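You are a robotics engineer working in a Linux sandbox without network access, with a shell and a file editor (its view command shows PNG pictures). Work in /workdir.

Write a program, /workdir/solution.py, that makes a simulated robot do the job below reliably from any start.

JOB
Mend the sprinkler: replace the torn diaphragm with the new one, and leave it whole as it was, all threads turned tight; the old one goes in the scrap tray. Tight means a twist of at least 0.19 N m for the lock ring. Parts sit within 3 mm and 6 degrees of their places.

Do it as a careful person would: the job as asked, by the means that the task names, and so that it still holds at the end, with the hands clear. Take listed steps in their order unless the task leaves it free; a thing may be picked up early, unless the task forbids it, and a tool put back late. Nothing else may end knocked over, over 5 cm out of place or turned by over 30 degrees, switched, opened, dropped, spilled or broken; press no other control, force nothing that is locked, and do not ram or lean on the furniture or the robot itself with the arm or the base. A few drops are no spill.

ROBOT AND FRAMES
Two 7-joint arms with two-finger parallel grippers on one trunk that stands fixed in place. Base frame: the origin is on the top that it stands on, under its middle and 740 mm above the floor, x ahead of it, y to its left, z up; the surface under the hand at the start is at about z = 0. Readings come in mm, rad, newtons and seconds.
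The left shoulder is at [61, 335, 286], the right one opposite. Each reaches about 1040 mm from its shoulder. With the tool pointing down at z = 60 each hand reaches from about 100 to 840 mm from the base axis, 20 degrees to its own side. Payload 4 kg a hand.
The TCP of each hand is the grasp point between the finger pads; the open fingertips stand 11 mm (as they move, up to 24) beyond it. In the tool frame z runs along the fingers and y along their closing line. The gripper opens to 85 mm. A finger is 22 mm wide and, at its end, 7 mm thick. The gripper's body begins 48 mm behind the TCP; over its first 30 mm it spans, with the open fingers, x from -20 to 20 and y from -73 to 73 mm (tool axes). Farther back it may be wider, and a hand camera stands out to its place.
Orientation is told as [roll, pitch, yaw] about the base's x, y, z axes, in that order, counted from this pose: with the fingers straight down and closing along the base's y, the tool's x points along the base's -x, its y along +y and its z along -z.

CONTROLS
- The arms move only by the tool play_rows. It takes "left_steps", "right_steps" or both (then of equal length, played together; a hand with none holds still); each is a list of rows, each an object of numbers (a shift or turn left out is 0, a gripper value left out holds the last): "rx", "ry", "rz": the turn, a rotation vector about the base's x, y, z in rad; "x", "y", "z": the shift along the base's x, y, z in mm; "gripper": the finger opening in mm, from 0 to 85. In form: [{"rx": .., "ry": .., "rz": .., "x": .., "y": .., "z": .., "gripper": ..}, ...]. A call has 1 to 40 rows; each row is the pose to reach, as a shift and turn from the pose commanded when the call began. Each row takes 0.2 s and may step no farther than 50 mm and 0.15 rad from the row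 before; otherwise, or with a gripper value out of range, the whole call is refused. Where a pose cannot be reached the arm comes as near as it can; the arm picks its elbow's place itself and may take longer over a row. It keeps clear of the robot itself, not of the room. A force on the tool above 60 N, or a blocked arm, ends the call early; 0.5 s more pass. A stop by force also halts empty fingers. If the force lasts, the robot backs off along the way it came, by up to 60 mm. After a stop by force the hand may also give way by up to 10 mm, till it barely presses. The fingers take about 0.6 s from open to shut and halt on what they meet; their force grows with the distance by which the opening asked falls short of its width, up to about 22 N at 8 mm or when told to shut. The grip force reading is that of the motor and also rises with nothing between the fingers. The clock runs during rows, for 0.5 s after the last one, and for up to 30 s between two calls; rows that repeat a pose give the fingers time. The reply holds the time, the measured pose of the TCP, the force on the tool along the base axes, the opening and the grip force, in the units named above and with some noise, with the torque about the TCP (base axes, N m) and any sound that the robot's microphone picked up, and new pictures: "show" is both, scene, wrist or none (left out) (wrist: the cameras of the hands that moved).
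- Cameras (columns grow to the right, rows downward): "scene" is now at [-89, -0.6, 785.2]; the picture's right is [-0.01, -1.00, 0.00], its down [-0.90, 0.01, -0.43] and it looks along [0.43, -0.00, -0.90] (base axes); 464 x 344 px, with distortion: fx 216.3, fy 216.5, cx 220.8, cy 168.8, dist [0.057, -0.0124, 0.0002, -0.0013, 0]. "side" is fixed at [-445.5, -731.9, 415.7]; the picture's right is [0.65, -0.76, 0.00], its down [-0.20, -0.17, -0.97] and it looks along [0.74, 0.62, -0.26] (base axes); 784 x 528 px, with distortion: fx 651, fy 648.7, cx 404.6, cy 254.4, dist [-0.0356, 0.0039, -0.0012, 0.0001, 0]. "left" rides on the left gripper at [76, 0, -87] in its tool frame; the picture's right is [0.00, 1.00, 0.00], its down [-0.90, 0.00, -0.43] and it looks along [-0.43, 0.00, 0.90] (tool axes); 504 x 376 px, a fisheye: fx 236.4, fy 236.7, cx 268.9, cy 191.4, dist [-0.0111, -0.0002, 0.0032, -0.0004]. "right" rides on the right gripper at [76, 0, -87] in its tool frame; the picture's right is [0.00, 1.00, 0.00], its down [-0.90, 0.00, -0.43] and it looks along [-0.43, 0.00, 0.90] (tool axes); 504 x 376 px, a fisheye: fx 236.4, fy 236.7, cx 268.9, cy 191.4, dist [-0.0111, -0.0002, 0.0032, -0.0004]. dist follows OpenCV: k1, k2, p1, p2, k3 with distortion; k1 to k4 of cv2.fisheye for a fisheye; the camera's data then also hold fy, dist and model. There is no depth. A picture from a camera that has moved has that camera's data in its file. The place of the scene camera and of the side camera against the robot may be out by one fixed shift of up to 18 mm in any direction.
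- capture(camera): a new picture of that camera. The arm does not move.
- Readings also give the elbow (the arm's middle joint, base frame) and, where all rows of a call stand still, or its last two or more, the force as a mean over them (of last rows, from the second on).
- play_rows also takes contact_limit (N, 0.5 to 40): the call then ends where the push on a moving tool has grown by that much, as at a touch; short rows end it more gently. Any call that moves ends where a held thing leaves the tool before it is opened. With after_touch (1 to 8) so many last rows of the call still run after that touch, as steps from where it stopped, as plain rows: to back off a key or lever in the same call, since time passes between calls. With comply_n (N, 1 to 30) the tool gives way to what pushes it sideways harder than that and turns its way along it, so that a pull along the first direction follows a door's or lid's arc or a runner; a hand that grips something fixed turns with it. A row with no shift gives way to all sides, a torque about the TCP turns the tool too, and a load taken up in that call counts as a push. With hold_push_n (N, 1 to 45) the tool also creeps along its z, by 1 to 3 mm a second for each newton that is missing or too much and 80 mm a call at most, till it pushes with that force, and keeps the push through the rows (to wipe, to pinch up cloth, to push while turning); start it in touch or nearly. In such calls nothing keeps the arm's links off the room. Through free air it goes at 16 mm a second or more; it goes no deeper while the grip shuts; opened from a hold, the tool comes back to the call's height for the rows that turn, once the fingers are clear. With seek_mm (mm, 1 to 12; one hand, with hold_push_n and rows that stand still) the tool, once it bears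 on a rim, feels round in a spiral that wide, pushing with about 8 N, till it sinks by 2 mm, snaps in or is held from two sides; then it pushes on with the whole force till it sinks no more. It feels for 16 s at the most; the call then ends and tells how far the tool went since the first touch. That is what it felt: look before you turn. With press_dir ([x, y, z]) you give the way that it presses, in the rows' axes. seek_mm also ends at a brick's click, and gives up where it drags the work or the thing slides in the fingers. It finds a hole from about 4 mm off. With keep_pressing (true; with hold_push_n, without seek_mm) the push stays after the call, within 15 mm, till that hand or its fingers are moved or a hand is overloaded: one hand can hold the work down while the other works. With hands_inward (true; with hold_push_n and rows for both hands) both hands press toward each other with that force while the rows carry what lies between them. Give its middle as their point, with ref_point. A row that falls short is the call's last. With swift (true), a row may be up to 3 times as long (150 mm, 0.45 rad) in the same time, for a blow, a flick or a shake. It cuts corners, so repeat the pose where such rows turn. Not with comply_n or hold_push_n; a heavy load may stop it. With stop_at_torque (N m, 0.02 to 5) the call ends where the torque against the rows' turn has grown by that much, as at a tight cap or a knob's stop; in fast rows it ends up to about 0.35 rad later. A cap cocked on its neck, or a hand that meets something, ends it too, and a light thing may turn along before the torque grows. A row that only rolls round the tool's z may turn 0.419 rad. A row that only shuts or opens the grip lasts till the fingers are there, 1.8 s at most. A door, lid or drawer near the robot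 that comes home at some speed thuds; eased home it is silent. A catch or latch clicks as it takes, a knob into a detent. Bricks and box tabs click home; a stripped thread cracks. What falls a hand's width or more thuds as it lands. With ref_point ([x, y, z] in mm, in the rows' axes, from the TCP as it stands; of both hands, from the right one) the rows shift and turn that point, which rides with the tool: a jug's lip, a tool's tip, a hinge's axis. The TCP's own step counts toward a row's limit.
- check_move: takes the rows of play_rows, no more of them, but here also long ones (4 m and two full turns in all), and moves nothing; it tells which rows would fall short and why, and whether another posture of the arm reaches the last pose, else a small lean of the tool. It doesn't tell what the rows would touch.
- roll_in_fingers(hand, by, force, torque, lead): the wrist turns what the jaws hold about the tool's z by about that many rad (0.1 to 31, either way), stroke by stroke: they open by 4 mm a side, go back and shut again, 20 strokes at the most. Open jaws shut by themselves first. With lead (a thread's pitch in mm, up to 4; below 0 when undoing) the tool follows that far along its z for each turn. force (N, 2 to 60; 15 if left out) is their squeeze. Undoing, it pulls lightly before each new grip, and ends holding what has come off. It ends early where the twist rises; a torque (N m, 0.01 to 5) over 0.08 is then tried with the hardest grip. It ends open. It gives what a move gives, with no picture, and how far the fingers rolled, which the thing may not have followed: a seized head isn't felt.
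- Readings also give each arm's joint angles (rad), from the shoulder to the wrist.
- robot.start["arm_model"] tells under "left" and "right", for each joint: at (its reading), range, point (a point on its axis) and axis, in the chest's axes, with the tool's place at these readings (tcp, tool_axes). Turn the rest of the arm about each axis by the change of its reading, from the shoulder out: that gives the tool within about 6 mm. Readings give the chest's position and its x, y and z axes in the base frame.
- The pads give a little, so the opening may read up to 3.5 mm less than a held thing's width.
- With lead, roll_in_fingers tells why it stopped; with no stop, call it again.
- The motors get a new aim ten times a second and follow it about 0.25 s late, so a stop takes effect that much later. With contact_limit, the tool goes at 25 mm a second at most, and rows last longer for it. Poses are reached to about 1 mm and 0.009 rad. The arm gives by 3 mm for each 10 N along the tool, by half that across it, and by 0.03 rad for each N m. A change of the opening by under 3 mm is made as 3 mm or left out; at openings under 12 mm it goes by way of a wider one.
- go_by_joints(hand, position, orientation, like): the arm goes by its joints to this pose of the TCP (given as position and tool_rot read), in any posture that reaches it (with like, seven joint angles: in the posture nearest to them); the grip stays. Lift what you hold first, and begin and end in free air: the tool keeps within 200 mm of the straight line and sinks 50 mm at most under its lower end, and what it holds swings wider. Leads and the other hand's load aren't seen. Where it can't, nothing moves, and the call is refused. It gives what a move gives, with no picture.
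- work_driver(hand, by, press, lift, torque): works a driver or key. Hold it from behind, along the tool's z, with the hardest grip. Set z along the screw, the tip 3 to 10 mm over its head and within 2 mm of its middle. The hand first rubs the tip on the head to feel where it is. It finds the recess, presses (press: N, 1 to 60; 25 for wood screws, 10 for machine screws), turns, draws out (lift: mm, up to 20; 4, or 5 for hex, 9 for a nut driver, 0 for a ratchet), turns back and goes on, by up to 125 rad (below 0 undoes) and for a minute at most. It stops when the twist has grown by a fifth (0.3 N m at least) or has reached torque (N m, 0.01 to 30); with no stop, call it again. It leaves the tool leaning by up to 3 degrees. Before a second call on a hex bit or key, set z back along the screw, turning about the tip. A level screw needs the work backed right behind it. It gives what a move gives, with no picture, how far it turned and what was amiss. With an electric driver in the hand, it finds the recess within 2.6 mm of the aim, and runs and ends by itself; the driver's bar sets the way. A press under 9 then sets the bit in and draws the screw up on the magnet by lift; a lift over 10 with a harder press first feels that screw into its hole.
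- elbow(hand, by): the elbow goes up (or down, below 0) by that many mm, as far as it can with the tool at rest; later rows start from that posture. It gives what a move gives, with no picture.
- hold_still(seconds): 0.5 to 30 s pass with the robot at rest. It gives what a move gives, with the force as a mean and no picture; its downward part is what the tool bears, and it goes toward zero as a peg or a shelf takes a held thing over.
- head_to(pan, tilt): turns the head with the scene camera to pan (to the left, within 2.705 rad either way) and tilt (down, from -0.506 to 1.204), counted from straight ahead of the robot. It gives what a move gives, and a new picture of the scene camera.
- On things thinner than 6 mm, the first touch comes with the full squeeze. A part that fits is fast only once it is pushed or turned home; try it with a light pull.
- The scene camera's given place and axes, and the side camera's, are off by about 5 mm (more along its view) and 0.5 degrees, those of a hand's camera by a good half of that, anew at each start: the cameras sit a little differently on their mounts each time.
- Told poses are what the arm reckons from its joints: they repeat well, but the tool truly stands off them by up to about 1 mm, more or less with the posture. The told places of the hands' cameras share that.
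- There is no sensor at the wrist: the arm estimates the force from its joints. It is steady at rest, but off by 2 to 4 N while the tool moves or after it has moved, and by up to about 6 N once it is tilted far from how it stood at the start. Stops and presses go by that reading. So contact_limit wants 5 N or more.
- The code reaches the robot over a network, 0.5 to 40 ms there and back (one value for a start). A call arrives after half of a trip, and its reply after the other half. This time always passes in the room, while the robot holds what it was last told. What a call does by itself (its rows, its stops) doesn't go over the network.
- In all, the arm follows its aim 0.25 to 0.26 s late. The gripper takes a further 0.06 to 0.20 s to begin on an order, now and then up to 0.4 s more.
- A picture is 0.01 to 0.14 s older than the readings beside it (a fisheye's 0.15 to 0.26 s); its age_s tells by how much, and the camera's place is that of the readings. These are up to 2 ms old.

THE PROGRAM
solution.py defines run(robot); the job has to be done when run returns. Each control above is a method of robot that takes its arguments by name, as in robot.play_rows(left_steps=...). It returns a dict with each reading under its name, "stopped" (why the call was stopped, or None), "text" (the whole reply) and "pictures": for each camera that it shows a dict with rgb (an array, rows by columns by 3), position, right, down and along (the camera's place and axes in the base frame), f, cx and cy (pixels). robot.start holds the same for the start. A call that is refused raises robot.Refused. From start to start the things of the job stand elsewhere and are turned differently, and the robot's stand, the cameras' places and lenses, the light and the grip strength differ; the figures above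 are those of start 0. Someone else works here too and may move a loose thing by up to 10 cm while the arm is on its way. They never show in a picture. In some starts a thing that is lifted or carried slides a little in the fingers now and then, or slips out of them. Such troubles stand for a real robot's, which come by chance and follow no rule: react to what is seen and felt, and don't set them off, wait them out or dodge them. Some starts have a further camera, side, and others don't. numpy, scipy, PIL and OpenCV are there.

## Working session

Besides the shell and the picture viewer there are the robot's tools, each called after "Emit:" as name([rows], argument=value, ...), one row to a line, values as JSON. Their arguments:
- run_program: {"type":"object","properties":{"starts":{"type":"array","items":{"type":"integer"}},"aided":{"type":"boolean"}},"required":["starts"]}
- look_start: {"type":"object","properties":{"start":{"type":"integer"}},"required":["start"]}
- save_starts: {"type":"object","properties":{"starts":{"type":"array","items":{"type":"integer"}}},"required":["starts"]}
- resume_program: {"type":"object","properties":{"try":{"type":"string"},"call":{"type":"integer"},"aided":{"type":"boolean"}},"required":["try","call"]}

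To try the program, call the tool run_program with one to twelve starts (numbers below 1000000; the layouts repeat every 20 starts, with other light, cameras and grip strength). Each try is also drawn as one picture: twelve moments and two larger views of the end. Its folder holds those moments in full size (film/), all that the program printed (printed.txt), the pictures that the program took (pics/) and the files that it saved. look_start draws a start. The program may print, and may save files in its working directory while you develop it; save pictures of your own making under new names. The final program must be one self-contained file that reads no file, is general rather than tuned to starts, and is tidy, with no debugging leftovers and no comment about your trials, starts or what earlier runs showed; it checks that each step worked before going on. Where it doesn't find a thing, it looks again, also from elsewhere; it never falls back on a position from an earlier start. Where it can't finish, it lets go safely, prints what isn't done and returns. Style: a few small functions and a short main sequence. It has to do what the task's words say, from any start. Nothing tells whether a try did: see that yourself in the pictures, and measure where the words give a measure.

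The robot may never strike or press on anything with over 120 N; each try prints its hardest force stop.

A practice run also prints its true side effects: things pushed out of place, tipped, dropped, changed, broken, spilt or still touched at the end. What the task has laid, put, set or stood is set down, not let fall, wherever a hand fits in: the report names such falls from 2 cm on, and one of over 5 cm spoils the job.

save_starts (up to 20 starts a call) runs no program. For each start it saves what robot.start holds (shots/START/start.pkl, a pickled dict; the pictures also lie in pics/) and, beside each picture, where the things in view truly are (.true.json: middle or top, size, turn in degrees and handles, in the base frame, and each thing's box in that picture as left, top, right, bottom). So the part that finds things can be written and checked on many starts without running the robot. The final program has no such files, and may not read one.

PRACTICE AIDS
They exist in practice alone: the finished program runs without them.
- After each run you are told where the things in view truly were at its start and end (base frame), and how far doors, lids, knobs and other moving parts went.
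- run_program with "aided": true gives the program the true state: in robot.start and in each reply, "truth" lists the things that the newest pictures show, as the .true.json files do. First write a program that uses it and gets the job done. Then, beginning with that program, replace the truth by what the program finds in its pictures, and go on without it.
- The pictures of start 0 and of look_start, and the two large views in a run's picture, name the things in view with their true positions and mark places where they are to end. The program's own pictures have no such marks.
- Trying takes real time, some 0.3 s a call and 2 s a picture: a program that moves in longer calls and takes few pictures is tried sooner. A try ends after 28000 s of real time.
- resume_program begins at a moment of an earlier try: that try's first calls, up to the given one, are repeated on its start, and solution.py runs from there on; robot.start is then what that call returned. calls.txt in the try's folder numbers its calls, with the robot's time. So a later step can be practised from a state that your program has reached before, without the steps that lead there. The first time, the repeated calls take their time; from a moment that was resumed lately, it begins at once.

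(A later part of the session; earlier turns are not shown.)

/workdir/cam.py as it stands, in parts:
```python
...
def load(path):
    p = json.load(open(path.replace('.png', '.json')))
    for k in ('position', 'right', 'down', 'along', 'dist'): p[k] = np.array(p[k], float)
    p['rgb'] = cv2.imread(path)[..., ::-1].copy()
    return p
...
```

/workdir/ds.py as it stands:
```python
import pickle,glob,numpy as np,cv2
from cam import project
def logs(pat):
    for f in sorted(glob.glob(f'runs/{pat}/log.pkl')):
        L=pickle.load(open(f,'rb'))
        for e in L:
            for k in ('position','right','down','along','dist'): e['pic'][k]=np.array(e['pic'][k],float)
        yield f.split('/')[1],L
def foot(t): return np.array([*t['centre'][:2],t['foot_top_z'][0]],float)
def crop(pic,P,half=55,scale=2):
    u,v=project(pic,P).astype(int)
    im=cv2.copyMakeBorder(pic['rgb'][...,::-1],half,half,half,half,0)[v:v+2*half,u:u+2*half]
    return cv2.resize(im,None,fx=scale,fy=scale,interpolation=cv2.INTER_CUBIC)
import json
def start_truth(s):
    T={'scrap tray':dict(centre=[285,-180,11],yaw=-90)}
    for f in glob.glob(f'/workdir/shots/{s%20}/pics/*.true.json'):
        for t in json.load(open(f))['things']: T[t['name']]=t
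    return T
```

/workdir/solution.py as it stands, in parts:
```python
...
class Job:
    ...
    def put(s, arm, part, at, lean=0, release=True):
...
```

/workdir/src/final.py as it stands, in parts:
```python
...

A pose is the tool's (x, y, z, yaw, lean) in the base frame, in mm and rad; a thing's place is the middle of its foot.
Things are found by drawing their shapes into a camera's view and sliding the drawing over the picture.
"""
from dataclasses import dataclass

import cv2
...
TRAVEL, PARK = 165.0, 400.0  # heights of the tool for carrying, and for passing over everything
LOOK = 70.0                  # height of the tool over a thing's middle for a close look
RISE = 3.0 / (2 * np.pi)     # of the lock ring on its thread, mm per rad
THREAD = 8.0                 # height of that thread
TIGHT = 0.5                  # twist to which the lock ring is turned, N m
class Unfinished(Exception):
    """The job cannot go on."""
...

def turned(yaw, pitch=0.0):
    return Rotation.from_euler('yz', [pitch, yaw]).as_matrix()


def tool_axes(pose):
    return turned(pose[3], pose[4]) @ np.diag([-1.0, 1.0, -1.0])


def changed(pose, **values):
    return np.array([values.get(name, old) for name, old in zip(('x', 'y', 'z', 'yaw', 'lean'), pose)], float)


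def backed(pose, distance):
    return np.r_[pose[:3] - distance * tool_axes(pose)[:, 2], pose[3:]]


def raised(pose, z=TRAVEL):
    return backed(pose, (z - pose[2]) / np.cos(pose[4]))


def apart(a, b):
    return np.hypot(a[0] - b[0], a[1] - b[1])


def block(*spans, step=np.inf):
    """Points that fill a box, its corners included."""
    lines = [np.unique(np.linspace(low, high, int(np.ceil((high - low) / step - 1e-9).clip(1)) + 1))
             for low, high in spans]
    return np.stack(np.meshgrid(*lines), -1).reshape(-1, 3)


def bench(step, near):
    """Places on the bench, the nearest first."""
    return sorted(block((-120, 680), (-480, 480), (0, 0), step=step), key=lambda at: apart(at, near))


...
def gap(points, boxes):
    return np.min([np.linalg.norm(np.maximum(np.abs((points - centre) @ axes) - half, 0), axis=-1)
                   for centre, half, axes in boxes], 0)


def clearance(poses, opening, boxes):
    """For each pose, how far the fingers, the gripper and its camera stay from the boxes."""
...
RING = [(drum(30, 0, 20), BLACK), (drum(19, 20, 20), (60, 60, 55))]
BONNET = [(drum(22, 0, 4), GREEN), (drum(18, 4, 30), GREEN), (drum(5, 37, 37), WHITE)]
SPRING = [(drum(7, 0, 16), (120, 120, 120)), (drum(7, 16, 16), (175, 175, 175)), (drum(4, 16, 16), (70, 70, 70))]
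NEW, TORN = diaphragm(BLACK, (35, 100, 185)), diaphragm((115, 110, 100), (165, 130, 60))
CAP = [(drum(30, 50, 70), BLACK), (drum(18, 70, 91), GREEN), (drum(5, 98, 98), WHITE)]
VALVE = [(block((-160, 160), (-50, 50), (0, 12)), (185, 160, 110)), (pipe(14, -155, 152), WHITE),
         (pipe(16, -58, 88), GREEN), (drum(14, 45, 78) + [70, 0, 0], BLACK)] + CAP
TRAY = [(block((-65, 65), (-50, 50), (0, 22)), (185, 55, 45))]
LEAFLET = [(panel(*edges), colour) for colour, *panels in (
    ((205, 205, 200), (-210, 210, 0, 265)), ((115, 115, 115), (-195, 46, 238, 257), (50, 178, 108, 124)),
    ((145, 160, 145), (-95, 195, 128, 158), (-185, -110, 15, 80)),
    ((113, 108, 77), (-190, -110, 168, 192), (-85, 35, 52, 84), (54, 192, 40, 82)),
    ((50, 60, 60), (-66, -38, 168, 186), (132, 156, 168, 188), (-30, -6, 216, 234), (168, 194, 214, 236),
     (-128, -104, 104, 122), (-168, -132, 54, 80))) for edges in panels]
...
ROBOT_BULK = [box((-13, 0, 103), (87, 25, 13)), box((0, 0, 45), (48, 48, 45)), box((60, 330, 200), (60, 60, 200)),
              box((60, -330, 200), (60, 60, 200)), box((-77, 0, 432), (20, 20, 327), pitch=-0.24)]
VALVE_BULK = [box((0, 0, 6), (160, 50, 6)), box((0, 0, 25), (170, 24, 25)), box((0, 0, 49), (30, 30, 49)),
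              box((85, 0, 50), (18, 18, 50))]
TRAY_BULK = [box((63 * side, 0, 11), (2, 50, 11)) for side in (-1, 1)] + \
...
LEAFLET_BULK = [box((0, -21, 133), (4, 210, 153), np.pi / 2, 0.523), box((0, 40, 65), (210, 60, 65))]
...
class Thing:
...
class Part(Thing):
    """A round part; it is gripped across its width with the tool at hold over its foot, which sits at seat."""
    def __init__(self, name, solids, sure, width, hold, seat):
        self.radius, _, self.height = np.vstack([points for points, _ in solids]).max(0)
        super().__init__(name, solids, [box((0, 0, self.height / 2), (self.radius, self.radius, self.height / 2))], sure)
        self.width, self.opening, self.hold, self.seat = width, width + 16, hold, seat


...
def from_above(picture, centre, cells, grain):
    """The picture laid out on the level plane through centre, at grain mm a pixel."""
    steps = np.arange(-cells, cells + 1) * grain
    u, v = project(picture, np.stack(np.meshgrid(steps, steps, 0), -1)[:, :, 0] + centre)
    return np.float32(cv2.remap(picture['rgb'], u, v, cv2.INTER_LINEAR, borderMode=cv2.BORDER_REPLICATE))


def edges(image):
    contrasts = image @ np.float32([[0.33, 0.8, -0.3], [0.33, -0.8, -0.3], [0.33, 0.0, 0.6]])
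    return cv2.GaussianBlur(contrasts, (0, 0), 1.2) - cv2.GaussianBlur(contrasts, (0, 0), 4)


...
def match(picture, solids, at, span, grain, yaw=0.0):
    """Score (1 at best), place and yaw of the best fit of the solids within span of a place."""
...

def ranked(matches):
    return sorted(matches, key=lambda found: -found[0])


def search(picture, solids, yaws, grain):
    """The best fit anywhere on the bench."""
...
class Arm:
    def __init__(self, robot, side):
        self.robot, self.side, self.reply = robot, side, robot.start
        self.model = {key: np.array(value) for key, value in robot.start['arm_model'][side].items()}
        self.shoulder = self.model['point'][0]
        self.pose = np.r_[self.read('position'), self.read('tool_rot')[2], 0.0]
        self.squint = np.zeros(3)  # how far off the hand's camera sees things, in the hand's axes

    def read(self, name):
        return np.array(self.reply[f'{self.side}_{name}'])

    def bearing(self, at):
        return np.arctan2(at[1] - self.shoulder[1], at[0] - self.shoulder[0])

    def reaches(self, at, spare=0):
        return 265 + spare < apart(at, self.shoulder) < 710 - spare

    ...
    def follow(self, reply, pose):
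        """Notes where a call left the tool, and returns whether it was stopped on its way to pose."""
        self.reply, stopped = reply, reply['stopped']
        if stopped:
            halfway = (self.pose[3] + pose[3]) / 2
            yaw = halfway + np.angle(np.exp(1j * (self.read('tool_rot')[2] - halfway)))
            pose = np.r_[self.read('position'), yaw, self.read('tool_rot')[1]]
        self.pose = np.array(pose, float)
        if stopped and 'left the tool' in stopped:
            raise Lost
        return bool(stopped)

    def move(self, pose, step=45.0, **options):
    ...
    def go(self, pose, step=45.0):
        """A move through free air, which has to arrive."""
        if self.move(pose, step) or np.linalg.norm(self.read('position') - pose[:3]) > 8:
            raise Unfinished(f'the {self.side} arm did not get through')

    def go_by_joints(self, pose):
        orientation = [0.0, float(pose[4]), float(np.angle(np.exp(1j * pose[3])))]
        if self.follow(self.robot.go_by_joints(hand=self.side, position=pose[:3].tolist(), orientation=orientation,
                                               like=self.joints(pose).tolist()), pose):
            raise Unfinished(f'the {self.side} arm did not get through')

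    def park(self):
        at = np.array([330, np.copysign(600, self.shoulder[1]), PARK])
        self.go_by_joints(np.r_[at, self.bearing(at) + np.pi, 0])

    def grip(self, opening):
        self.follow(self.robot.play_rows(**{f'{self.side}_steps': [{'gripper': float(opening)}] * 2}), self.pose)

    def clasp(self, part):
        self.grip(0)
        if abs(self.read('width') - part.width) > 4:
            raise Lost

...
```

```bash
cd /workdir && python3 - <<'E'
s=open('src/final.py').read()
def rep(a,b,n=1):
    global s
    assert s.count(a)>=1,a
    s=s.replace(a,b)
rep("(x, y, z, yaw, lean) in the base frame, in mm and rad; a thing's place is the middle of its foot.","(x, y, z, yaw, lean, roll) in the base frame, in mm and rad. A place is the middle of a foot.")
rep("from dataclasses import dataclass\n","from contextlib import suppress\nfrom dataclasses import dataclass\nfrom itertools import islice\n")
rep("""def turned(yaw, pitch=0.0):
    return Rotation.from_euler('yz', [pitch, yaw]).as_matrix()
""","""def turned(yaw, pitch=0.0, roll=0.0):
    return Rotation.from_euler('xyz', [roll, pitch, yaw]).as_matrix()
""")
rep("turned(pose[3], pose[4]) @ np.diag","turned(*pose[3:]) @ np.diag")
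rep("""def changed(pose, **values):
    return np.array([values.get(name, old) for name, old in zip(('x', 'y', 'z', 'yaw', 'lean'), pose)], float)
""","""def over(at, z, yaw, lean=0.0):
    return np.array([at[0], at[1], z, yaw, lean, 0.0])
""")
rep("self.pose = np.r_[self.read('position'), self.read('tool_rot')[2], 0.0]","self.pose = np.r_[self.read('position'), self.read('tool_rot')[::-1]]")
rep("pose = np.r_[self.read('position'), yaw, self.read('tool_rot')[1]]","pose = np.r_[self.read('position'), yaw, self.read('tool_rot')[1::-1]]")
rep("""        at = np.array([330, np.copysign(600, self.shoulder[1]), PARK])
        self.go_by_joints(np.r_[at, self.bearing(at) + np.pi, 0])
""","""        at = 330, np.copysign(600, self.shoulder[1])
        self.go_by_joints(over(at, PARK, self.bearing(at) + np.pi))
""")
rep("""        self.width, self.opening, self.hold, self.seat = width, width + 16, hold, seat
""","""        self.width, self.hold, self.seat = width, hold, seat

    def opening(self, at):
        return self.width + (12 if in_valve(at) else 24)
""")
rep("""def block(*spans""","""def in_valve(at):
    return at[2] > 40


def block(*spans""")
s+='''

# ---------------------------------------------------------------- the bench: what stands where, and the ways between

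class Bench:
    def __init__(self, robot):
        self.robot = robot
        self.arms = [Arm(robot, 'left'), Arm(robot, 'right')]  # the first one works on the valve
        self.busy = None                                       # the arm that is not parked
        self.yaw = np.pi                                       # of the hand at the valve
        self.overview, self.head_error = None, np.zeros(3)
        self.valve = Thing('valve', VALVE, VALVE_BULK, 0.6)
        self.tray = Thing('scrap tray', TRAY, TRAY_BULK, 0.5)
        self.leaflet = Thing('leaflet', LEAFLET, LEAFLET_BULK, 0.55)
        self.ring = Part('lock ring', RING, 0.4, width=60, hold=22, seat=58)
        self.bonnet = Part('bonnet', BONNET, 0.5, width=36, hold=35, seat=61)
        self.spring = Part('spring', SPRING, 0.45, width=14, hold=27, seat=73)
        self.torn = Part('torn diaphragm', TORN, 0.45, width=12, hold=29.5, seat=58)
        self.new = Part('new diaphragm', NEW, 0.6, width=12, hold=29.5, seat=58)
        self.parts = [self.ring, self.bonnet, self.spring, self.torn, self.new]

    def placed(self):
        return [thing for thing in (self.valve, self.tray, self.leaflet, *self.parts) if thing.at is not None]

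    def boxes(self, inside=None):
        """All that the hand keeps clear of, but for what it has to reach into at a place."""
        return ROBOT_BULK + [bulk for thing in self.placed() for bulk in thing.boxes()
                             if inside is None or thing is self.tray or apart(thing.at, inside) > 20]

    def seat(self, part):
        return self.valve.at + [0, 0, part.seat]

    def floor(self, at):
        """The place on the valve's board, in the tray or on the bench under a point."""
        for thing, half, z in ((self.valve, (160, 50), 12), (self.tray, (65, 50), 4)):
            if np.all(np.abs((at - thing.at) @ turned(thing.yaw))[:2] < half):
                return np.r_[at[:2], z]
        return np.r_[at[:2], 0]

    def stances(self, arm, part, at, lean=0.0):
        """An arm's poses for holding a part at a place, and the room that each has on its way in."""
        poses = [backed(over(at, at[2] + part.hold - 18 + 11 * abs(lean), yaw, lean), 18) for yaw in arm.yaws(at)]
        return poses, np.min([clearance([backed(pose, back) for pose in poses], part.opening(at), self.boxes(at))
                              for back in (0, 20, 40, 65, 95, 135)], 0)

    def stance(self, arms, part, at, leans=(0.0, 0.2, -0.2, 0.35, -0.35)):
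        """The arm and pose for holding a part at a place: the first arm and upright, as far as there is room."""
        options = []
        for lean, arm in ((lean, arm) for lean in leans for arm in arms if arm.reaches(at)):
            poses, room = self.stances(arm, part, at, lean)
            best = np.argmax(np.minimum(room, 25) + 5 * np.minimum(room, 10) - 3 * np.abs(arm.yaws(at) - self.yaw))
            options.append((room[best], arm, poses[best]))
            if room[best] > 8:
                break
        if not options or ranked(options)[0][0] < 3:
            raise Unfinished(f'no room for a hand at the {part.name}')
        return ranked(options)[0][1:]

    def swing(self, arm, part, at, yaw):
        """The lowest and the highest yaw to which the upright hand can turn round a part."""
        yaws, room = arm.yaws(at), self.stances(arm, part, at)[1]
        blocked = yaws[room < 10]
        return (min(yaw, max(yaw - 1.5, yaws[0], *blocked[blocked < yaw] + 0.15)),
                max(yaw, min(yaw + 1.5, yaws[-1], *blocked[blocked > yaw] - 0.15)))

    def spots(self, part, arms):
        """Bare places for a part with room for each of the arms, near the valve and well within reach first."""
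        def awkward(at):
            return apart(at, self.valve.at) + 150 * sum(not arm.reaches(at, 80) for arm in arms)
        for at in sorted(bench(20, self.valve.at), key=awkward):
            if (all(arm.reaches(at, 25) for arm in arms) and gap(at, self.boxes()) > part.radius + 25
                    and all(apart(at, thing.at) > 110 for thing in self.placed())
                    and np.abs(edges(from_above(self.overview, at + self.head_error, 10, 4))).max() < 25
                    and all(self.stances(arm, part, at)[1].max() > 25 for arm in arms)):
                yield at

    def passable(self, arm, *stops):
        """Whether the hand can go straight from stop to stop."""
        poses = np.vstack([np.linspace(a, b, int(apart(a, b) / 25 + abs(a[3] - b[3]) / 0.2) + 4)
                           for a, b in zip(stops, stops[1:])])
        if not all(arm.reaches(pose, -10) for pose in poses[1:-1] if min(apart(pose, stops[0]), apart(pose, stops[-1])) > 60):
            return False
        room = clearance(poses, arm.read('width'), self.boxes())
        return room.min() > min(20, 0.7 * room[0], 0.7 * room[-1])

    def route(self, arm, goal):
        """The stops on the way to a pose at the height for carrying."""
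        start = arm.pose
        if self.passable(arm, start, goal):
            return [goal]
        for at in sorted(bench(40, goal), key=lambda at: apart(at, start) + apart(at, goal)):
            for yaw in np.clip([(start[3] + goal[3]) / 2, start[3], goal[3]], *arm.yaws(at)[[0, -1]]):
                if arm.reaches(at, 10) and self.passable(arm, start, over(at, TRAVEL, yaw), goal):
                    return [over(at, TRAVEL, yaw), goal]
        raise Unfinished(f'no way through for the {arm.side} arm')

    def door(self, arm, pose):
        """A pose near the given one from which the hand can rise above everything."""
        for at in bench(40, pose):
            door = over(at, TRAVEL, np.clip(pose[3], *arm.yaws(at)[[0, -1]]))
            if (280 < apart(at, arm.shoulder) < 540 and self.passable(arm, pose, door)
                    and clearance(np.linspace(door, raised(door, PARK), 6), 85, self.boxes()).min() > 30):
                return door
        raise Unfinished(f'no way out for the {arm.side} arm')

    def withdraw(self):
        arm = self.busy
        if arm:
            arm.go(raised(arm.pose))
            door = self.door(arm, arm.pose)
            arm.go(door)
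            arm.go(raised(door, PARK))
            arm.park()
            self.busy = None

    def travel(self, arm, pose):
        """Takes the hand to the height for carrying, in line with a pose."""
        pose = raised(pose)
        if self.busy is not arm:
            self.withdraw()
            arm.go_by_joints(raised(self.door(arm, pose), PARK))
            self.busy = arm
        arm.go(raised(arm.pose))
        for stop in self.route(arm, pose):
            arm.go(stop)
        with suppress(self.robot.Refused):
            arm.go_by_joints(pose)  # the same posture each time makes poses repeat


# ---------------------------------------------------------------- finding things

def clear_view(bench):
    for arm in bench.arms:
        arm.go(raised(arm.pose, PARK))
    for arm in bench.arms:
        arm.park()


def survey(bench):
    """Finds with the head camera what has no place yet."""
    bench.withdraw()
    for pan, tilt in ((0.0, 1.1), (0.5, 1.0), (-0.5, 1.0), (0.0, 0.8), (0.0, 1.2)):
        bench.robot.head_to(pan=pan, tilt=tilt)
        bench.robot.hold_still(seconds=0.5)
        picture = bench.robot.capture(camera='scene')['pictures']['scene']
        bench.overview = bench.overview or picture
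        for thing, yaws, grain in ((bench.valve, np.arange(0, 6.2, 0.26), 5), (bench.tray, np.arange(0, 3.1, 0.26), 4),
                                   (bench.leaflet, np.arange(-0.8, 0.9, 0.16), 9), (bench.new, [0.0], 2.5)):
            if thing.at is None:
                facing = bench.valve.yaw if thing is bench.leaflet else 0
                score, at, yaw = search(picture, thing.solids, np.add(yaws, facing), grain)
                if score > thing.sure:
                    thing.at, thing.yaw = at - bench.head_error, yaw
        missing = [thing.name for thing in (bench.valve, bench.tray, bench.leaflet) if thing.at is None]
        if not missing:
            return
    raise Unfinished('not seen: ' + ', '.join(missing))


def centre(bench):
    """Measures the valve's axis, and with it the errors of the cameras, from three turns of the hand above it."""
    for _ in range(5):
        bench.arms.sort(key=lambda arm: [not arm.reaches(thing.at) for thing in bench.placed() if thing is not bench.leaflet])
        arm, seat = bench.arms[0], bench.seat(bench.ring)
        bench.yaw = arm.yaws(seat).mean()
        bench.yaw = bench.stance([arm], bench.ring, seat, [0.0])[1][3]
        bench.travel(arm, over(seat, TRAVEL, bench.yaw))
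        scores, seen, turns = [], [], []
        for yaw in (*bench.swing(arm, bench.ring, seat, bench.yaw), bench.yaw):
            arm.go(over(seat, 75 + LOOK, yaw))
            score, at = fit(arm.picture(), CAP, bench.valve.at, 35)
            scores, seen, turns = scores + [score], seen + [*at[:2]], turns + [np.c_[np.eye(2), turned(yaw)[:2, :2]]]
        answer, misfit = np.linalg.lstsq(np.vstack(turns), seen, rcond=None)[:2]
        if min(scores) < 0.4 or misfit.sum() > 9:
            continue
        shift = np.r_[answer[:2] - bench.valve.at[:2], 0]
        arm.squint, bench.head_error = arm.squint + np.r_[answer[2:], 0], bench.head_error - shift
        for thing in bench.placed():
            thing.at = thing.at + shift
        if np.linalg.norm(shift) < 2 and misfit.sum() < 2:
            return
    raise Unfinished('the valve could not be made out from close by')


def sight(arm, part, pose):
    """The part's place from a close look in line with a pose."""
    arm.go(raised(pose, part.at[2] + part.height / 2 + LOOK))
    score, at = fit(arm.picture(), part.solids, part.at, 15)
    if score < part.sure:
        raise Lost
    return at


def hunt(bench, part):
    """Looks for a part from above, at ever farther places from where the hand missed it."""
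    missed, part.at, bench.held = bench.busy.pose, None, None
    for view in [missed[:3], *places(160, missed)[:12]]:
        arms = sorted(bench.arms, key=lambda arm: arm is not bench.busy)
        try:
            arm, pose = bench.stance(arms, bench.ring, np.r_[view[:2], TRAVEL - bench.ring.hold], [0.0])
            bench.travel(arm, pose)
        except Unfinished:
            continue
        arm.grip(85)
        picture = arm.picture()
        found = [match(picture, part.solids, bench.floor(view + step), 25, 1.1)
                 for step in block((-100, 100), (-100, 100), (0, 0), step=50)]
        found = [one for one in found if all(apart(one[1], other.at) > 25 for other in bench.placed() if other is not bench.tray)]
        if apart(view, bench.valve.at) < 100:
            found.append(match(picture, part.solids, bench.seat(part), 3, 1.1))
        score, at, _ = ranked(found)[0]
        if score > part.sure + 0.12:
            part.at = bench.seat(part) if in_valve(at) else bench.floor(at)
            return
    raise Unfinished(f'the {part.name} is nowhere to be seen')


def find_things(bench):
    clear_view(bench)
    survey(bench)
    centre(bench)
    if bench.new.at is None:
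        hunt(bench, bench.new)
    for part in bench.parts[:-1]:
        part.at = bench.seat(part)


# ---------------------------------------------------------------- moving parts

def approach(bench, part, arms):
    """Brings a hand over a part, by sight if it lies loose. Returns the arm and its poses for gripping.

    Where there is room, a loose part is first gripped crosswise, which centres it for the grip that carries it.
    """
    for _ in range(4):
        arm, pose = bench.stance(arms, part, part.at)
        poses = [pose]
        if not in_valve(part.at) and not pose[4]:
            across = max(bench.swing(arm, part, part.at, pose[3]), key=lambda yaw: abs(yaw - pose[3]))
            poses.insert(0, over(pose, pose[2], across))
        bench.travel(arm, poses[0])
        arm.grip(part.opening(part.at))
        shift = np.zeros(3) if in_valve(part.at) else sight(arm, part, poses[0]) - part.at
        part.at = part.at + shift
        if np.linalg.norm(shift) < 5:
            return arm, [pose + np.r_[shift, 0, 0, 0] for pose in poses]
    raise Lost


def take(bench, part, arms):
    """Picks a part up. Returns the arm and the lean of its hand."""
    arm, (*crosswise, pose) = approach(bench, part, arms)
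    first = (*crosswise, pose)[0]
    arm.go(backed(first, 40))
    if arm.move(first, step=5, contact_limit=10) and arm.pose[2] > first[2] + 4:
        raise Lost
    if crosswise:
        arm.clasp(part)
        arm.grip(part.opening(part.at))
        arm.go(pose)
    arm.clasp(part)
    part.at, bench.held = None, part
    arm.go(backed(pose, 25), step=8)
    arm.go(raised(pose))
    return arm, pose[4]


def lower(bench, arm, part, at, lean=0.0):
    """Carries the part to a place and lowers it till it touches. Returns how much too high it stands."""
    pose = bench.stance([arm], part, at, [lean])[1]
    bench.travel(arm, pose)
    arm.clasp(part)
    arm.go(backed(pose, 35))
    arm.move(backed(pose, -6), step=3, contact_limit=6)
    return arm.pose[2] - pose[2]


def let_go(bench, arm, part, at):
    """Opens the hand, and looks whether the part stays where it was put."""
    arm.grip(part.opening(at))
    part.at, bench.held = at, None
    seen = sight(arm, part, arm.pose)
    if not in_valve(at):
        part.at = seen


def lay_aside(bench, arm, part, arms, lean=0.0):
    for at in islice(bench.spots(part, arms), 6):
        if lower(bench, arm, part, at, lean) < 8:
            return let_go(bench, arm, part, at)
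    raise Unfinished(f'no free place for the {part.name}')


def tray_floor(bench, arm, part):
    """The middle of the tray's floor, seen afresh with the part in the hand."""
    tray = bench.tray
    for _ in range(4):
        pose = bench.stance([arm], part, tray.at, [0.0])[1]
        bench.travel(arm, pose)
        arm.go(raised(pose, 20 + LOOK))
        picture = arm.picture()
        score, at, yaw = ranked(match(picture, TRAY, tray.at, 110, 2.5, tray.yaw + turn)
                                for turn in np.arange(-0.6, 0.7, 0.1))[0]
        moved, tray.at, tray.yaw = apart(at, tray.at), at, yaw
        if score < 0.35:
            tray.at = None
            survey(bench)
        elif moved < 10:
            return at + [0, 0, 4]
    raise Unfinished('the scrap tray could not be made out from close by')


def bring(bench, part, goal=None):
    """Moves a part into the valve or the tray, or just out of the way. A part that is awkwardly held or will not
    go in is laid aside and taken afresh; one that is lost is looked for."""
    for _ in range(8):
        arms = sorted(bench.arms, key=lambda arm: not arm.reaches((goal or bench.valve).at))
        try:
            arm, lean = take(bench, part, arms)
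            if goal and arm is arms[0] and not lean:
                at = tray_floor(bench, arm, part) if goal is bench.tray else bench.seat(part)
                if lower(bench, arm, part, at) < (2.5 if in_valve(at) else 8):
                    return let_go(bench, arm, part, at)
            lay_aside(bench, arm, part, {arm, arms[0]}, lean)
        except Lost:
            hunt(bench, part)
        if not goal and not in_valve(part.at):
            return
    raise Unfinished(f'the {part.name} would not go to its place')


# ---------------------------------------------------------------- the lock ring

def span_ring(bench, z):
    """Puts the open fingers round the ring on the valve. Returns the arm and the yaws that it can turn between."""
    arm, seat = bench.arms[0], bench.seat(bench.ring)
    low, high = bench.swing(arm, bench.ring, seat, bench.yaw)
    if high - low < 0.5:
        raise Unfinished('no room to turn the lock ring')
    bench.travel(arm, over(seat, z, bench.yaw))
    arm.grip(bench.ring.opening(seat))
    arm.go(over(seat, z + 45, bench.yaw))
    if arm.move(over(seat, z, bench.yaw), step=5, contact_limit=10):
        raise Unfinished('the fingers do not go round the lock ring')
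    return arm, low, high


def unscrew(bench):
    """Turns the ring stroke by stroke, till a light pull lifts it."""
    ring, seat = bench.ring, bench.seat(bench.ring)
    z = bottom = seat[2] + ring.hold - THREAD
    arm, low, high = span_ring(bench, z)
    while z < bottom + 1.6 * THREAD:
        arm.go(over(seat, z, low))
        arm.clasp(ring)
        z += (high - low) * RISE
        arm.go(over(seat, z, high))
        held = arm.move(over(seat, z + 6, high), step=2, contact_limit=8)
        arm.go(over(seat, z if held else min(z, bottom + THREAD), high))
        arm.grip(ring.opening(seat))
        if not held:
            return
    raise Unfinished('the lock ring does not come free')


def twist_home(arm, seat, low):
    """Turns on in small steps while the twist grows. Returns whether the ring took the full twist."""
    twists = []
    while len(twists) < 25 and arm.pose[3] > low - 0.2 and max(twists, default=0) < TIGHT:
        arm.move(over(seat, arm.pose[2], arm.pose[3] - 0.02))
        twists.append(arm.read('torque')[2])
    return twists[-1] >= TIGHT or (len(twists) == 25 and np.mean(twists[-10:]) > 0.3)


def screw_down(bench):
    """Turns the ring stroke by stroke. Returns whether it came tight at the end of its thread."""
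    ring, seat = bench.ring, bench.seat(bench.ring)
    top, wound, tight = seat[2] + ring.hold, 0.0, False
    arm, low, high = span_ring(bench, top)
    while not tight and wound * RISE < 1.6 * THREAD:
        arm.go(over(seat, arm.pose[2], high))
        arm.clasp(ring)
        z = top - min(THREAD, (wound + high - low) * RISE)
        if arm.move(over(seat, z, low), stop_at_torque=0.42) or wound * RISE > THREAD:
            tight = twist_home(arm, seat, low)
        wound += high - arm.pose[3]
        arm.grip(ring.opening(seat))
    return tight and wound * RISE > 0.85 * THREAD


def lock(bench):
    """Screws the ring on and looks at the result; a ring that jams or does not catch is taken off and set on anew."""
    arm = bench.arms[0]
    for _ in range(3):
        bring(bench, bench.ring, bench.valve)
        if screw_down(bench):
            arm.go(over(arm.pose, 75 + LOOK, arm.pose[3]))
            score, at = fit(arm.picture(), CAP, bench.valve.at, 10)
            if score > 0.4 and apart(at, bench.valve.at) < 3:
                return
        unscrew(bench)
        bring(bench, bench.ring)
    raise Unfinished('the lock ring does not come tight')


def leave(bench):
    """Sets down what is still held, and takes the hand away."""
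    arm, troubles = bench.busy, (Unfinished, Lost, bench.robot.Refused)
    with suppress(*troubles):
        if bench.held:
            lay_aside(bench, arm, bench.held, [arm])
    with suppress(*troubles):
        if bench.held:
            arm.move(raised(arm.pose, bench.held.hold - 3), step=4, contact_limit=6)
        if arm:
            arm.grip(min(85, arm.read('width') + 12))
        bench.withdraw()


def run(robot):
    bench = Bench(robot)
    steps = [('find the things', find_things),
             ('unscrew the lock ring', unscrew),
             ('lay the lock ring aside', bring, bench.ring),
             ('lay the bonnet aside', bring, bench.bonnet),
             ('lay the spring aside', bring, bench.spring),
             ('put the torn diaphragm in the tray', bring, bench.torn, bench.tray),
             ('fit the new diaphragm', bring, bench.new, bench.valve),
             ('fit the spring', bring, bench.spring, bench.valve),
             ('fit the bonnet', bring, bench.bonnet, bench.valve),
             ('screw the lock ring tight', lock)]
    for done, (_, step, *things) in enumerate(steps):
        try:
            step(bench, *things)
        except (Unfinished, Lost, robot.Refused) as trouble:
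            print(f'Stopped: {str(trouble) or "a part is not where it belongs"}.',
                  'Not done:', '; '.join(name for name, *_ in steps[done:]))
            break
    leave(bench)
'''
rep("def bench(step, near):","def places(step, near):")
rep("bench(20, self.valve.at)","places(20, self.valve.at)")
rep("bench(40, goal)","places(40, goal)")
rep("bench(40, pose)","places(40, pose)")
rep("        self.yaw = np.pi     ","        self.held = None                                       # the part in its hand\n        self.yaw = np.pi     ")
rep('''def ranked(matches):''','''def fit(picture, solids, at, span):
    """Score and exact place of something seen from close by."""
    return match(picture, solids, match(picture, solids, at, span, 0.7)[1], 2, 0.7)[:2]


def ranked(matches):''')
open('src/final.py','w').write(s)
E
cat > src/dev.py <<'E'


# ================================================================ development logging
import pickle, time, traceback, json
np.set_printoptions(precision=2, suppress=True, linewidth=200)
_LOG, _TXT, _T = [], [], dict(truth={}, depth=0, time=0, bench=None)
_NAMES = {'lock ring': 'lock ring', 'bonnet': 'valve bonnet', 'spring': 'valve spring', 'torn diaphragm': 'torn diaphragm', 'new diaphragm': 'diaphragm', 'scrap tray': 'scrap tray'}
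def _say(*a):
    _TXT.append('%6.1f ' % _T['time'] + '  ' * _T['depth'] + ' '.join(str(x) for x in a))
def _show(x):
    if isinstance(x, Thing): return x.name
    if isinstance(x, Arm): return x.side
    if isinstance(x, Bench): return ''
    if isinstance(x, dict): return 'pic'
    if isinstance(x, (float, np.floating)): return '%.2f' % x
    if isinstance(x, (list, tuple, set)):
        if len(x) and isinstance(list(x)[0], tuple): return 'solids'
        return '(' + ','.join(_show(y) for y in x) + ')'
    return str(x)
def _wrap(f, name, quiet=False):
    def g(*a, **k):
        if not quiet: _say(name, *[_show(x) for x in a])
        _T['depth'] += 1
        try:
            r = f(*a, **k)
        except Exception as e:
            _T['depth'] -= 1; _say('!!', name, type(e).__name__, str(e)[:150]); raise
        _T['depth'] -= 1
        if r is not None: _say('=', name, _show(r))
        return r
    return g
for _n in 'survey centre sight hunt take lower let_go lay_aside tray_floor bring unscrew twist_home screw_down lock leave'.split():
    if _n in globals(): globals()[_n] = _wrap(globals()[_n], _n)
for _n in 'fit search'.split(): globals()[_n] = _wrap(globals()[_n], _n, True)
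for _n in 'swing door'.split(): setattr(Bench, _n, _wrap(getattr(Bench, _n), _n, True))
_route = Bench.route
def _r(self, arm, goal):
    r = _route(self, arm, goal)
    if len(r) > 1: _say('VIA', arm.pose, r[0], r[1])
    return r
Bench.route = _r
_init = Bench.__init__
def _i(self, robot): _init(self, robot); _T['bench'] = self
Bench.__init__ = _i
def _foot(t): return np.array([*t['centre'][:2], t['foot_top_z'][0]], float)
class _Spy:
    def __init__(s, robot): s._r = robot; s.start = robot.start; s.Refused = robot.Refused
    def __getattr__(s, name):
        def call(**k):
            b = _T['bench']; arm = b.busy if b else None
            before = arm.read('joint angles') if arm else None
            try:
                r = getattr(s._r, name)(**k)
            except s.Refused as e:
                _say('REFUSED', name, str(e)[:150]); raise
            _T['time'] = r.get('time', _T['time']); _T['calls'] = _T.get('calls', 0) + 1
            ex = [l for l in r['text'].split('\n') if l.strip() and not l.startswith(('left_', 'right_', 'chest', 'head', 'time', 'stops so far', 'stopped in')) and 'joints allow' not in l and 'changed by as much' not in l]
            if ex and name != 'capture': _say('NOTE', name, [e[:150] for e in ex])
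            if name == 'go_by_joints' and arm and k['hand'] == arm.side and k['position'][2] < 300:
                d = np.abs(np.array(r[arm.side + '_joint angles']) - before).max()
                if d > 0.6: _say('POSTURE', '%.2f' % d)
            if name == 'play_rows' and arm:
                rows = k.get(arm.side + '_steps', [{}]); g = lambda n: np.array(r[arm.side + '_' + n])
                opts = {o: v for o, v in k.items() if not o.endswith('_steps')}
                if opts or r['stopped'] or (0 < abs(rows[-1].get('rz', 0)) < 0.03 and arm.pose[2] < 100) or ('gripper' in rows[0] and 66 < arm.pose[2] < 84):
                    _say('. #%d' % _T['calls'], opts or rows[0].get('gripper', ''), 'STOP ' + r['stopped'][:60] if r['stopped'] else '', g('position'), 'yaw %.3f' % g('tool_rot')[2], 'w', g('width'), 'F', g('contact_force'), 'Tz', g('torque')[2])
            if name == 'capture':
                cam = k['camera']; T = {t['name']: t for t in r.get('truth', [])}
                stack = [f.name for f in traceback.extract_stack() if f.name not in ('g', 'call', 'picture')]
                held = {p.name: None if p.at is None else p.at.copy() for p in b.parts}
                pic = dict(r['pictures'][cam]); pic['rgb'] = cv2.imencode('.png', pic['rgb'])[1]
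                _LOG.append(dict(tag='/'.join(stack[-2:]), pic=pic, truth=T, side=cam, time=_T['time'], pose=arm.pose.copy() if arm else None, squint=arm.squint.copy() if arm else None, parts=held, call=_T['calls'], depth=list(_TXT[-3:])))
                _say('PIC', len(_LOG) - 1, '#%d' % _T['calls'], cam, *['%s%s%s' % (n.split()[-1][:3] if 'torn' not in n else 'torn', _foot(t).astype(int).tolist(), '/%d' % t['tilt'] if t['tilt'] > 2 else '') for n, t in T.items() if n in _NAMES.values()])
            return r
        return call
_run = run
def run(robot):
    t0 = time.process_time()
    try:
        _run(_Spy(robot))
    except Exception:
        _say(traceback.format_exc()); print(traceback.format_exc()[-700:])
    finally:
        b = _T['bench']
        _say('END cpu %.0f' % (time.process_time() - t0), 'valve', b.valve.at, 'squint', [a.squint for a in b.arms], b.arms[0].side)
        pickle.dump(_LOG, open('log2.pkl', 'wb')); open('trace.txt', 'w').write('\n'.join(_TXT) + '\n')
E
cat > build.sh <<'E'
#!/bin/bash
cd /workdir; cat src/final.py src/dev.py > solution.py; python3 -m py_compile solution.py
E
chmod +x build.sh; ./build.sh; wc src/final.py; awk 'length>120{print FILENAME": "FNR}' src/final.py
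```

```text
  770  4390 35641 src/final.py
src/final.py: 155
src/final.py: 412
src/final.py: 494
src/final.py: 539
```

```bash
cd /workdir && cat > t10.py <<'E'
# offline planning check with a stub robot
import pickle,sys,time,numpy as np
from ds import start_truth, logs
exec(open('src/final.py').read())
np.set_printoptions(precision=1,suppress=True,linewidth=200)
over_pics={int(n.split('start')[1]):L[0]['pic'] for n,L in logs('01[78]*')}
class Stub:
    class Refused(Exception): pass
def fake_follow(self,pose):
    self.pose=np.array(pose,float); self.reply=dict(self.reply); self.reply[self.side+'_position']=pose[:3]; return False
def mv(self,pose,step=45,**o):
    if 'contact_limit' in o and o['contact_limit']==6: pose=backed(pose,6)
    return fake_follow(self,pose)
Arm.move=mv; Arm.go_by_joints=lambda s,p: fake_follow(s,p)
def gr(s,o): s.reply=dict(s.reply); s.reply[s.side+'_width']=o
Arm.grip=gr; Arm.clasp=lambda s,p: gr(s,p.width)
sight=lambda arm,part,pose: part.at
tray_floor=lambda b,arm,part: b.tray.at+[0,0,4]
_route=Bench.route
def rt(s,arm,g):
    r=_route(s,arm,g)
    if len(r)>1: out.append('via%s'%r[0][[0,1,3]])
    return r
Bench.route=rt
_lower=lower
def lower(b,arm,part,at,lean=0.):
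    if at[2]<2: out.append('%s:%s%s%s'%(arm.side[0],part.name[:3],at[:2].astype(int).tolist(),' lean%.2f'%lean if lean else ''))
    return _lower(b,arm,part,at,lean)
for st in map(int,sys.argv[1:] or range(20)):
    r=Stub(); r.start=pickle.load(open(f'shots/{st}/start.pkl','rb')); T=start_truth(st); b=Bench(r); out=[]; t0=time.time()
    for th,n in ((b.valve,'lock ring'),(b.tray,'scrap tray'),(b.leaflet,'leaflet'),(b.new,'diaphragm')):
        th.at=np.r_[T[n]['centre'][:2],0.]; th.yaw=np.radians(T[n]['yaw']) if th is not b.new else 0
    b.overview=over_pics.get(st) or dict(over_pics[0],rgb=np.zeros((344,464,3),np.uint8))
    try:
        clear_view(b)
        b.arms.sort(key=lambda arm: [not arm.reaches(thing.at) for thing in b.placed() if thing is not b.leaflet])
        arm,seat=b.arms[0],b.seat(b.ring); b.yaw=arm.yaws(seat).mean(); b.yaw=b.stance([arm],b.ring,seat,[0.])[1][3]
        out.append('%s %s'%(arm.side,np.array(b.swing(arm,b.ring,seat,b.yaw))-b.yaw))
        for p in b.parts[:-1]: p.at=b.seat(p)
        for a in ((b.ring,),(b.bonnet,),(b.spring,),(b.torn,b.tray),(b.new,b.valve),(b.spring,b.valve),(b.bonnet,b.valve),(b.ring,b.valve)): bring(b,*a)
        b.withdraw()
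    except Unfinished as e: out.append('FAIL %s'%e)
    print(st,*out,'%.0fs'%(time.time()-t0))
E
python3 t10.py
```

```text
0 left [-1.5  1.5] l:loc[20, -140] via[ 80. -80.   1.] l:bon[-100, -120] via[  40. -120.    1.] via[  40. -120.    1.] l:spr[400, -180] via[280. -80.   1.] via[  40.  -120.     0.2] via[  40. -120.    1.] via[  40.  -120.     0.3] 4s
1 left [-1.5  1.5] l:loc[380, 120] l:bon[160, -20] l:spr[400, 240] 1s
2 left [-1.5  1.5] l:loc[280, 20] l:bon[-40, -120] via[  40. -120.    1.] via[  40. -120.    1.] l:spr[200, -280] via[ 200.  -160.    -0.3] via[ 200.  -240.     2.2] via[ 80.  -80.    1.6] via[  40. -120.    1.] 3s
3 right [-1.5  1.5] r:loc[420, 160] r:bon[480, -60] r:spr[600, -40] 2s
4 left [-1.5  1.5] l:loc[380, 120] l:bon[400, 0] l:spr[400, 240] l:new[160, -20] lean0.35 2s
5 left [-1.5  1.5] l:loc[420, 120] l:bon[420, 0] l:spr[400, 240] 2s
6 right [-1.5  1.5] r:loc[40, 160] r:bon[260, 60] r:spr[260, 180] l:new[400, -40] 2s
7 left [-1.5  1.5] l:loc[280, 60] l:bon[0, -120] via[ 80.  -80.    1.6] via[ 80.  -80.    1.6] l:spr[-120, -100] via[  80.  -120.     1.1] via[  80.  -120.     1.1] via[  40.  -120.     1.9] via[  80.  -120.     1.1] via[ 80.  -80.    1.3] via[ 80.  -80.    1.6] 6s
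8 left [-1.5  1.5] l:loc[380, 100] l:bon[160, -60] l:spr[400, 220] 2s
9 left [-1.5  1.5] l:loc[420, 200] l:bon[260, -140] l:spr[200, 60] 2s
10 left [-1.5  1.5] l:loc[380, 60] l:bon[380, 180] l:spr[460, -40] 2s
11 right [-1.5  1.5] r:loc[280, 120] r:bon[40, 140] r:spr[260, 240] l:new[320, 0] 2s
12 left [-1.5  1.5] l:loc[100, -140] l:bon[200, -200] l:spr[300, 100] r:new[460, -180] lean0.35 via[ 320.  -120.     1.7] 3s
13 left [-1.5  1.5] l:loc[360, 140] l:bon[360, -60] l:spr[120, -100] 2s
14 left [-1.5  1.5] l:loc[400, 260] l:bon[160, -20] l:spr[440, 40] 2s
15 left [-1.5  1.5] l:loc[280, -160] l:bon[360, 60] l:spr[380, 180] 2s
16 left [-0.3  0.4] l:loc[240, 20] l:bon[-60, -120] via[ 80.  -80.    2.6] via[ 80.  -80.    2.6] l:spr[-80, -240] FAIL no way through for the left arm 12s
17 right [-1.5  1.5] r:loc[100, 120] r:bon[320, 100] r:spr[0, 180] via[160.  160.    6.9] via[160.  160.    6.9] via[ 40.  120.    5.4] via[160.  160.    6.9] 2s
18 left [-0.6  0.3] l:loc[-80, -120] via[   0.  -120.     2.4] via[   0.  -120.     2.4] l:bon[-120, -240] FAIL no way through for the left arm 11s
19 left [-1.5  1.5] l:loc[20, -140] l:bon[320, 40] l:spr[240, -200] 2s
```

```bash
cd /workdir && python3 - <<'E'
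s=open('src/final.py').read()
def rep(a,b):
    global s
    assert s.count(a)==1,(s.count(a),a)
    s=s.replace(a,b)
rep("block((-120, 680), (-480, 480), (0, 0), step=step)","block((0, 640), (-480, 480), (0, 0), step=step)")
a=s.index("    def spots(self"); b=s.index("    def route(self")
s=s[:a]+'''    def spots(self, part, arms):
        """Bare places for a part that the arms can use; roomy ones near the valve and well within reach first."""
        grid = np.array(places(20, self.valve.at))
        gaps = gap(grid, self.boxes()) - part.radius
        awkward = [apart(at, self.valve.at) + 4 * max(0, 50 - free) + 2 * max(0, 120 - at[0])
                   + 120 * sum(not arm.reaches(at, 80) for arm in arms) for at, free in zip(grid, gaps)]
        for at in grid[[k for k in np.argsort(awkward) if gaps[k] > 20]]:
            if (all(arm.reaches(at, 25) for arm in arms) and self.floor(at)[2] == 0
                    and np.abs(edges(from_above(self.overview, at + self.head_error, 8, 4))).max() < 25
                    and all(self.stances(arm, part, at)[1].max() > 20 for arm in arms)):
                yield at

    def passable(self, arm, *stops):
        """Whether the hand can go straight from stop to stop."""
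        poses = np.vstack([np.linspace(a, b, int(apart(a, b) / 25 + abs(a[3] - b[3]) / 0.2) + 4)
                           for a, b in zip(stops, stops[1:])])
        if not all(arm.reaches(pose, -10) for pose in poses):
            return False
        room = clearance(poses, arm.read('width'), self.boxes())
        return room.min() > min(20, 0.7 * room[0], 0.7 * room[-1])

'''+s[b:]
rep('''        return poses, np.min([clearance([backed(pose, back) for pose in poses], part.opening(at), self.boxes(at))
                              for back in (0, 20, 40, 65, 95, 135)], 0)
''','''        room = np.min([clearance([backed(pose, back) for pose in poses], part.opening(at), self.boxes(at))
                       for back in (0, 20, 40, 65, 95, 135)], 0)
        return poses, room * [arm.reaches(raised(pose)) for pose in poses]
''')
open('src/final.py','w').write(s)
E
python3 t10.py
```

```text
0 left [-1.5  1.5] l:loc[420, -160] via[ 360.  -160.     0.9] via[ 360.  -160.     0.9] l:bon[40, -120] l:spr[200, -220] via[ 360.  -160.     1.7] via[ 360.  -160.     0.9] 3s
1 left [-1.5  1.5] l:loc[400, 120] l:bon[400, 220] l:spr[380, 40] 2s
2 left [-1.5  1.5] l:loc[280, 20] l:bon[280, -60] l:spr[180, -220] via[ 200.  -160.    -0.3] 2s
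3 right [-1.5  1.5] r:loc[420, 180] r:bon[320, 160] r:spr[460, -60] 2s
4 left [-1.5  1.5] l:loc[380, 120] l:bon[400, 20] l:spr[380, 200] l:new[140, -60] lean0.35 2s
5 left [-1.5  1.5] l:loc[440, 60] l:bon[440, 160] l:spr[200, 0] 1s
6 right [-1.5  1.5] r:loc[280, 160] r:bon[260, 60] r:spr[260, 240] l:new[420, -40] via[400.  -40.    2.2] 2s
7 left [-1.5  1.5] l:loc[300, 80] l:bon[280, -20] l:spr[320, 180] 2s
8 left [-1.5  1.5] l:loc[400, 100] l:bon[380, 200] l:spr[160, -20] 1s
9 left [-1.5  1.5] l:loc[200, 0] l:bon[420, 200] l:spr[220, -140] 2s
10 left [-1.5  1.5] l:loc[400, 60] l:bon[380, 160] l:spr[160, -20] 2s
11 right [-1.5  1.5] r:loc[300, 120] r:bon[280, 220] r:spr[260, 40] l:new[340, 20] 2s
12 left [-1.5  1.5] l:loc[200, -240] l:bon[100, -120] l:spr[300, 80] r:new[460, -180] lean0.35 via[ 320.  -120.     1.7] 2s
13 left [-1.5  1.5] l:loc[340, -60] l:bon[360, 140] l:spr[380, 40] 1s
14 left [-1.5  1.5] l:loc[400, 260] l:bon[380, 60] l:spr[160, -20] 2s
15 left [-1.5  1.5] l:loc[380, 100] l:bon[380, 200] l:spr[160, -20] 2s
16 left [-0.3  0.4] l:loc[240, 20] l:bon[220, -60] l:spr[240, 100] 2s
17 right [-1.5  1.5] r:loc[340, 120] r:bon[100, 160] via[160.  160.    5.8] via[160.  160.    5.8] r:spr[380, 200] via[160. 160.   6.] via[160.  160.    5.8] 2s
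18 left [-0.6  0.3] l:loc[360, -220] via[ 280.  -240.     2.7] via[ 280.  -240.     2.7] l:bon[460, -180] via[ 320.  -280.     2.9] via[ 320.  -280.     2.9] l:spr[0, -140] via[ 120.  -120.    -0.5] via[ 80.  -80.   -0.5] via[ 280.  -240.     2.1] via[ 320.  -280.     2.9] via[ 200. -160.    2.] via[ 280.  -240.     2.7] 12s
19 left [-1.5  1.5] l:loc[200, -240] l:bon[320, 20] l:spr[220, -160] 3s
```

```bash
cd /workdir && ./build.sh
```

```text
(no output)
```

Emit:
run_program(starts=[1,2,9], aided=true)

```text
start 1: the program ran to its end; ended at 354 s after 238 calls; force stops 0; side effects: none; picture: runs/019_start1/film.png
truly, at the start (base frame, mm): diaphragm middle [171.0, -133.0, 11.0], turned -86.0 degrees; valve bonnet middle [260.0, 120.0, 80.0], turned -90.0 degrees; lock ring middle [260.0, 120.0, 60.0], turned -90.0 degrees; valve scrap top [385.0, -80.0, 4.0], turned -90.0 degrees; leaflet middle [604.0, 216.0, 133.0], turned -87.0 degrees; scrap tray middle [385.0, -80.0, 11.0], turned -90.0 degrees
truly, at the end (base frame, mm): diaphragm middle [171.0, -133.0, 11.0], turned -86.0 degrees; valve spring middle [380.0, 39.0, 8.0], turned -95.0 degrees; valve bonnet middle [400.0, 219.0, 19.0], turned -86.0 degrees; lock ring middle [401.0, 119.0, 10.0], turned -145.0 degrees; torn diaphragm middle [385.0, -80.0, 15.0], turned -44.0 degrees; valve scrap top [385.0, -80.0, 4.0], turned -90.0 degrees; long divider middle [331.0, -810.0, 24.0], turned -90.0 degrees; long divider middle [298.0, -810.0, 24.0], turned -90.0 degrees; short divider middle [265.0, -810.0, 24.0], turned -90.0 degrees; short divider middle [232.0, -810.0, 24.0], turned -90.0 degrees; slotted block middle [265.0, -810.0, 9.0], turned -90.0 degrees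; name plate middle [199.0, -810.0, 25.0], turned -90.0 degrees
Stopped: the torn diaphragm is nowhere to be seen. Not done: put the torn diaphragm in the tray; fit the new diaphragm; fit the spring; fit the bonnet; screw the lock ring tight

start 2: the program ran to its end; ended at 388 s after 237 calls; force stops 0; side effects: none; picture: runs/019_start2/film.png
truly, at the start (base frame, mm): diaphragm middle [45.0, -194.0, 11.0], turned -76.0 degrees; valve bonnet middle [160.0, 20.0, 80.0], turned -90.0 degrees; lock ring middle [160.0, 20.0, 60.0], turned -90.0 degrees; valve scrap top [285.0, -180.0, 4.0], turned -90.0 degrees; leaflet middle [453.0, 60.0, 133.0], turned -90.0 degrees; scrap tray middle [285.0, -180.0, 11.0], turned -90.0 degrees
truly, at the end (base frame, mm): diaphragm middle [45.0, -194.0, 11.0], turned -76.0 degrees; valve spring middle [179.0, -220.0, 8.0], turned 33.0 degrees; valve bonnet middle [280.0, -59.0, 19.0], turned -82.0 degrees; lock ring middle [281.0, 21.0, 10.0], turned -143.0 degrees; torn diaphragm middle [287.0, -181.0, 15.0], turned -127.0 degrees; valve scrap top [285.0, -180.0, 4.0], turned -90.0 degrees
Stopped: the torn diaphragm is nowhere to be seen. Not done: put the torn diaphragm in the tray; fit the new diaphragm; fit the spring; fit the bonnet; screw the lock ring tight

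start 9: the program ran to its end; ended at 401 s after 249 calls; force stops 0; side effects: none; picture: runs/019_start9/film.png
truly, at the start (base frame, mm): diaphragm middle [130.0, -79.0, 11.0], turned -21.0 degrees; valve bonnet middle [310.0, 70.0, 80.0], turned -90.0 degrees; lock ring middle [310.0, 70.0, 60.0], turned -90.0 degrees; valve scrap top [435.0, -130.0, 4.0], turned -90.0 degrees; leaflet middle [579.0, 182.0, 133.0], turned -103.0 degrees; scrap tray middle [435.0, -130.0, 11.0], turned -90.0 degrees
truly, at the end (base frame, mm): diaphragm middle [130.0, -79.0, 11.0], turned -21.0 degrees; valve spring middle [420.0, 260.0, 8.0], turned -90.0 degrees; valve bonnet middle [419.0, 180.0, 19.0], turned -68.0 degrees; lock ring middle [201.0, 0.0, 10.0], turned 128.0 degrees; torn diaphragm middle [435.0, -131.0, 15.0], turned -55.0 degrees; valve scrap top [435.0, -130.0, 4.0], turned -90.0 degrees
Stopped: the torn diaphragm is nowhere to be seen. Not done: put the torn diaphragm in the tray; fit the new diaphragm; fit the spring; fit the bonnet; screw the lock ring tight
```

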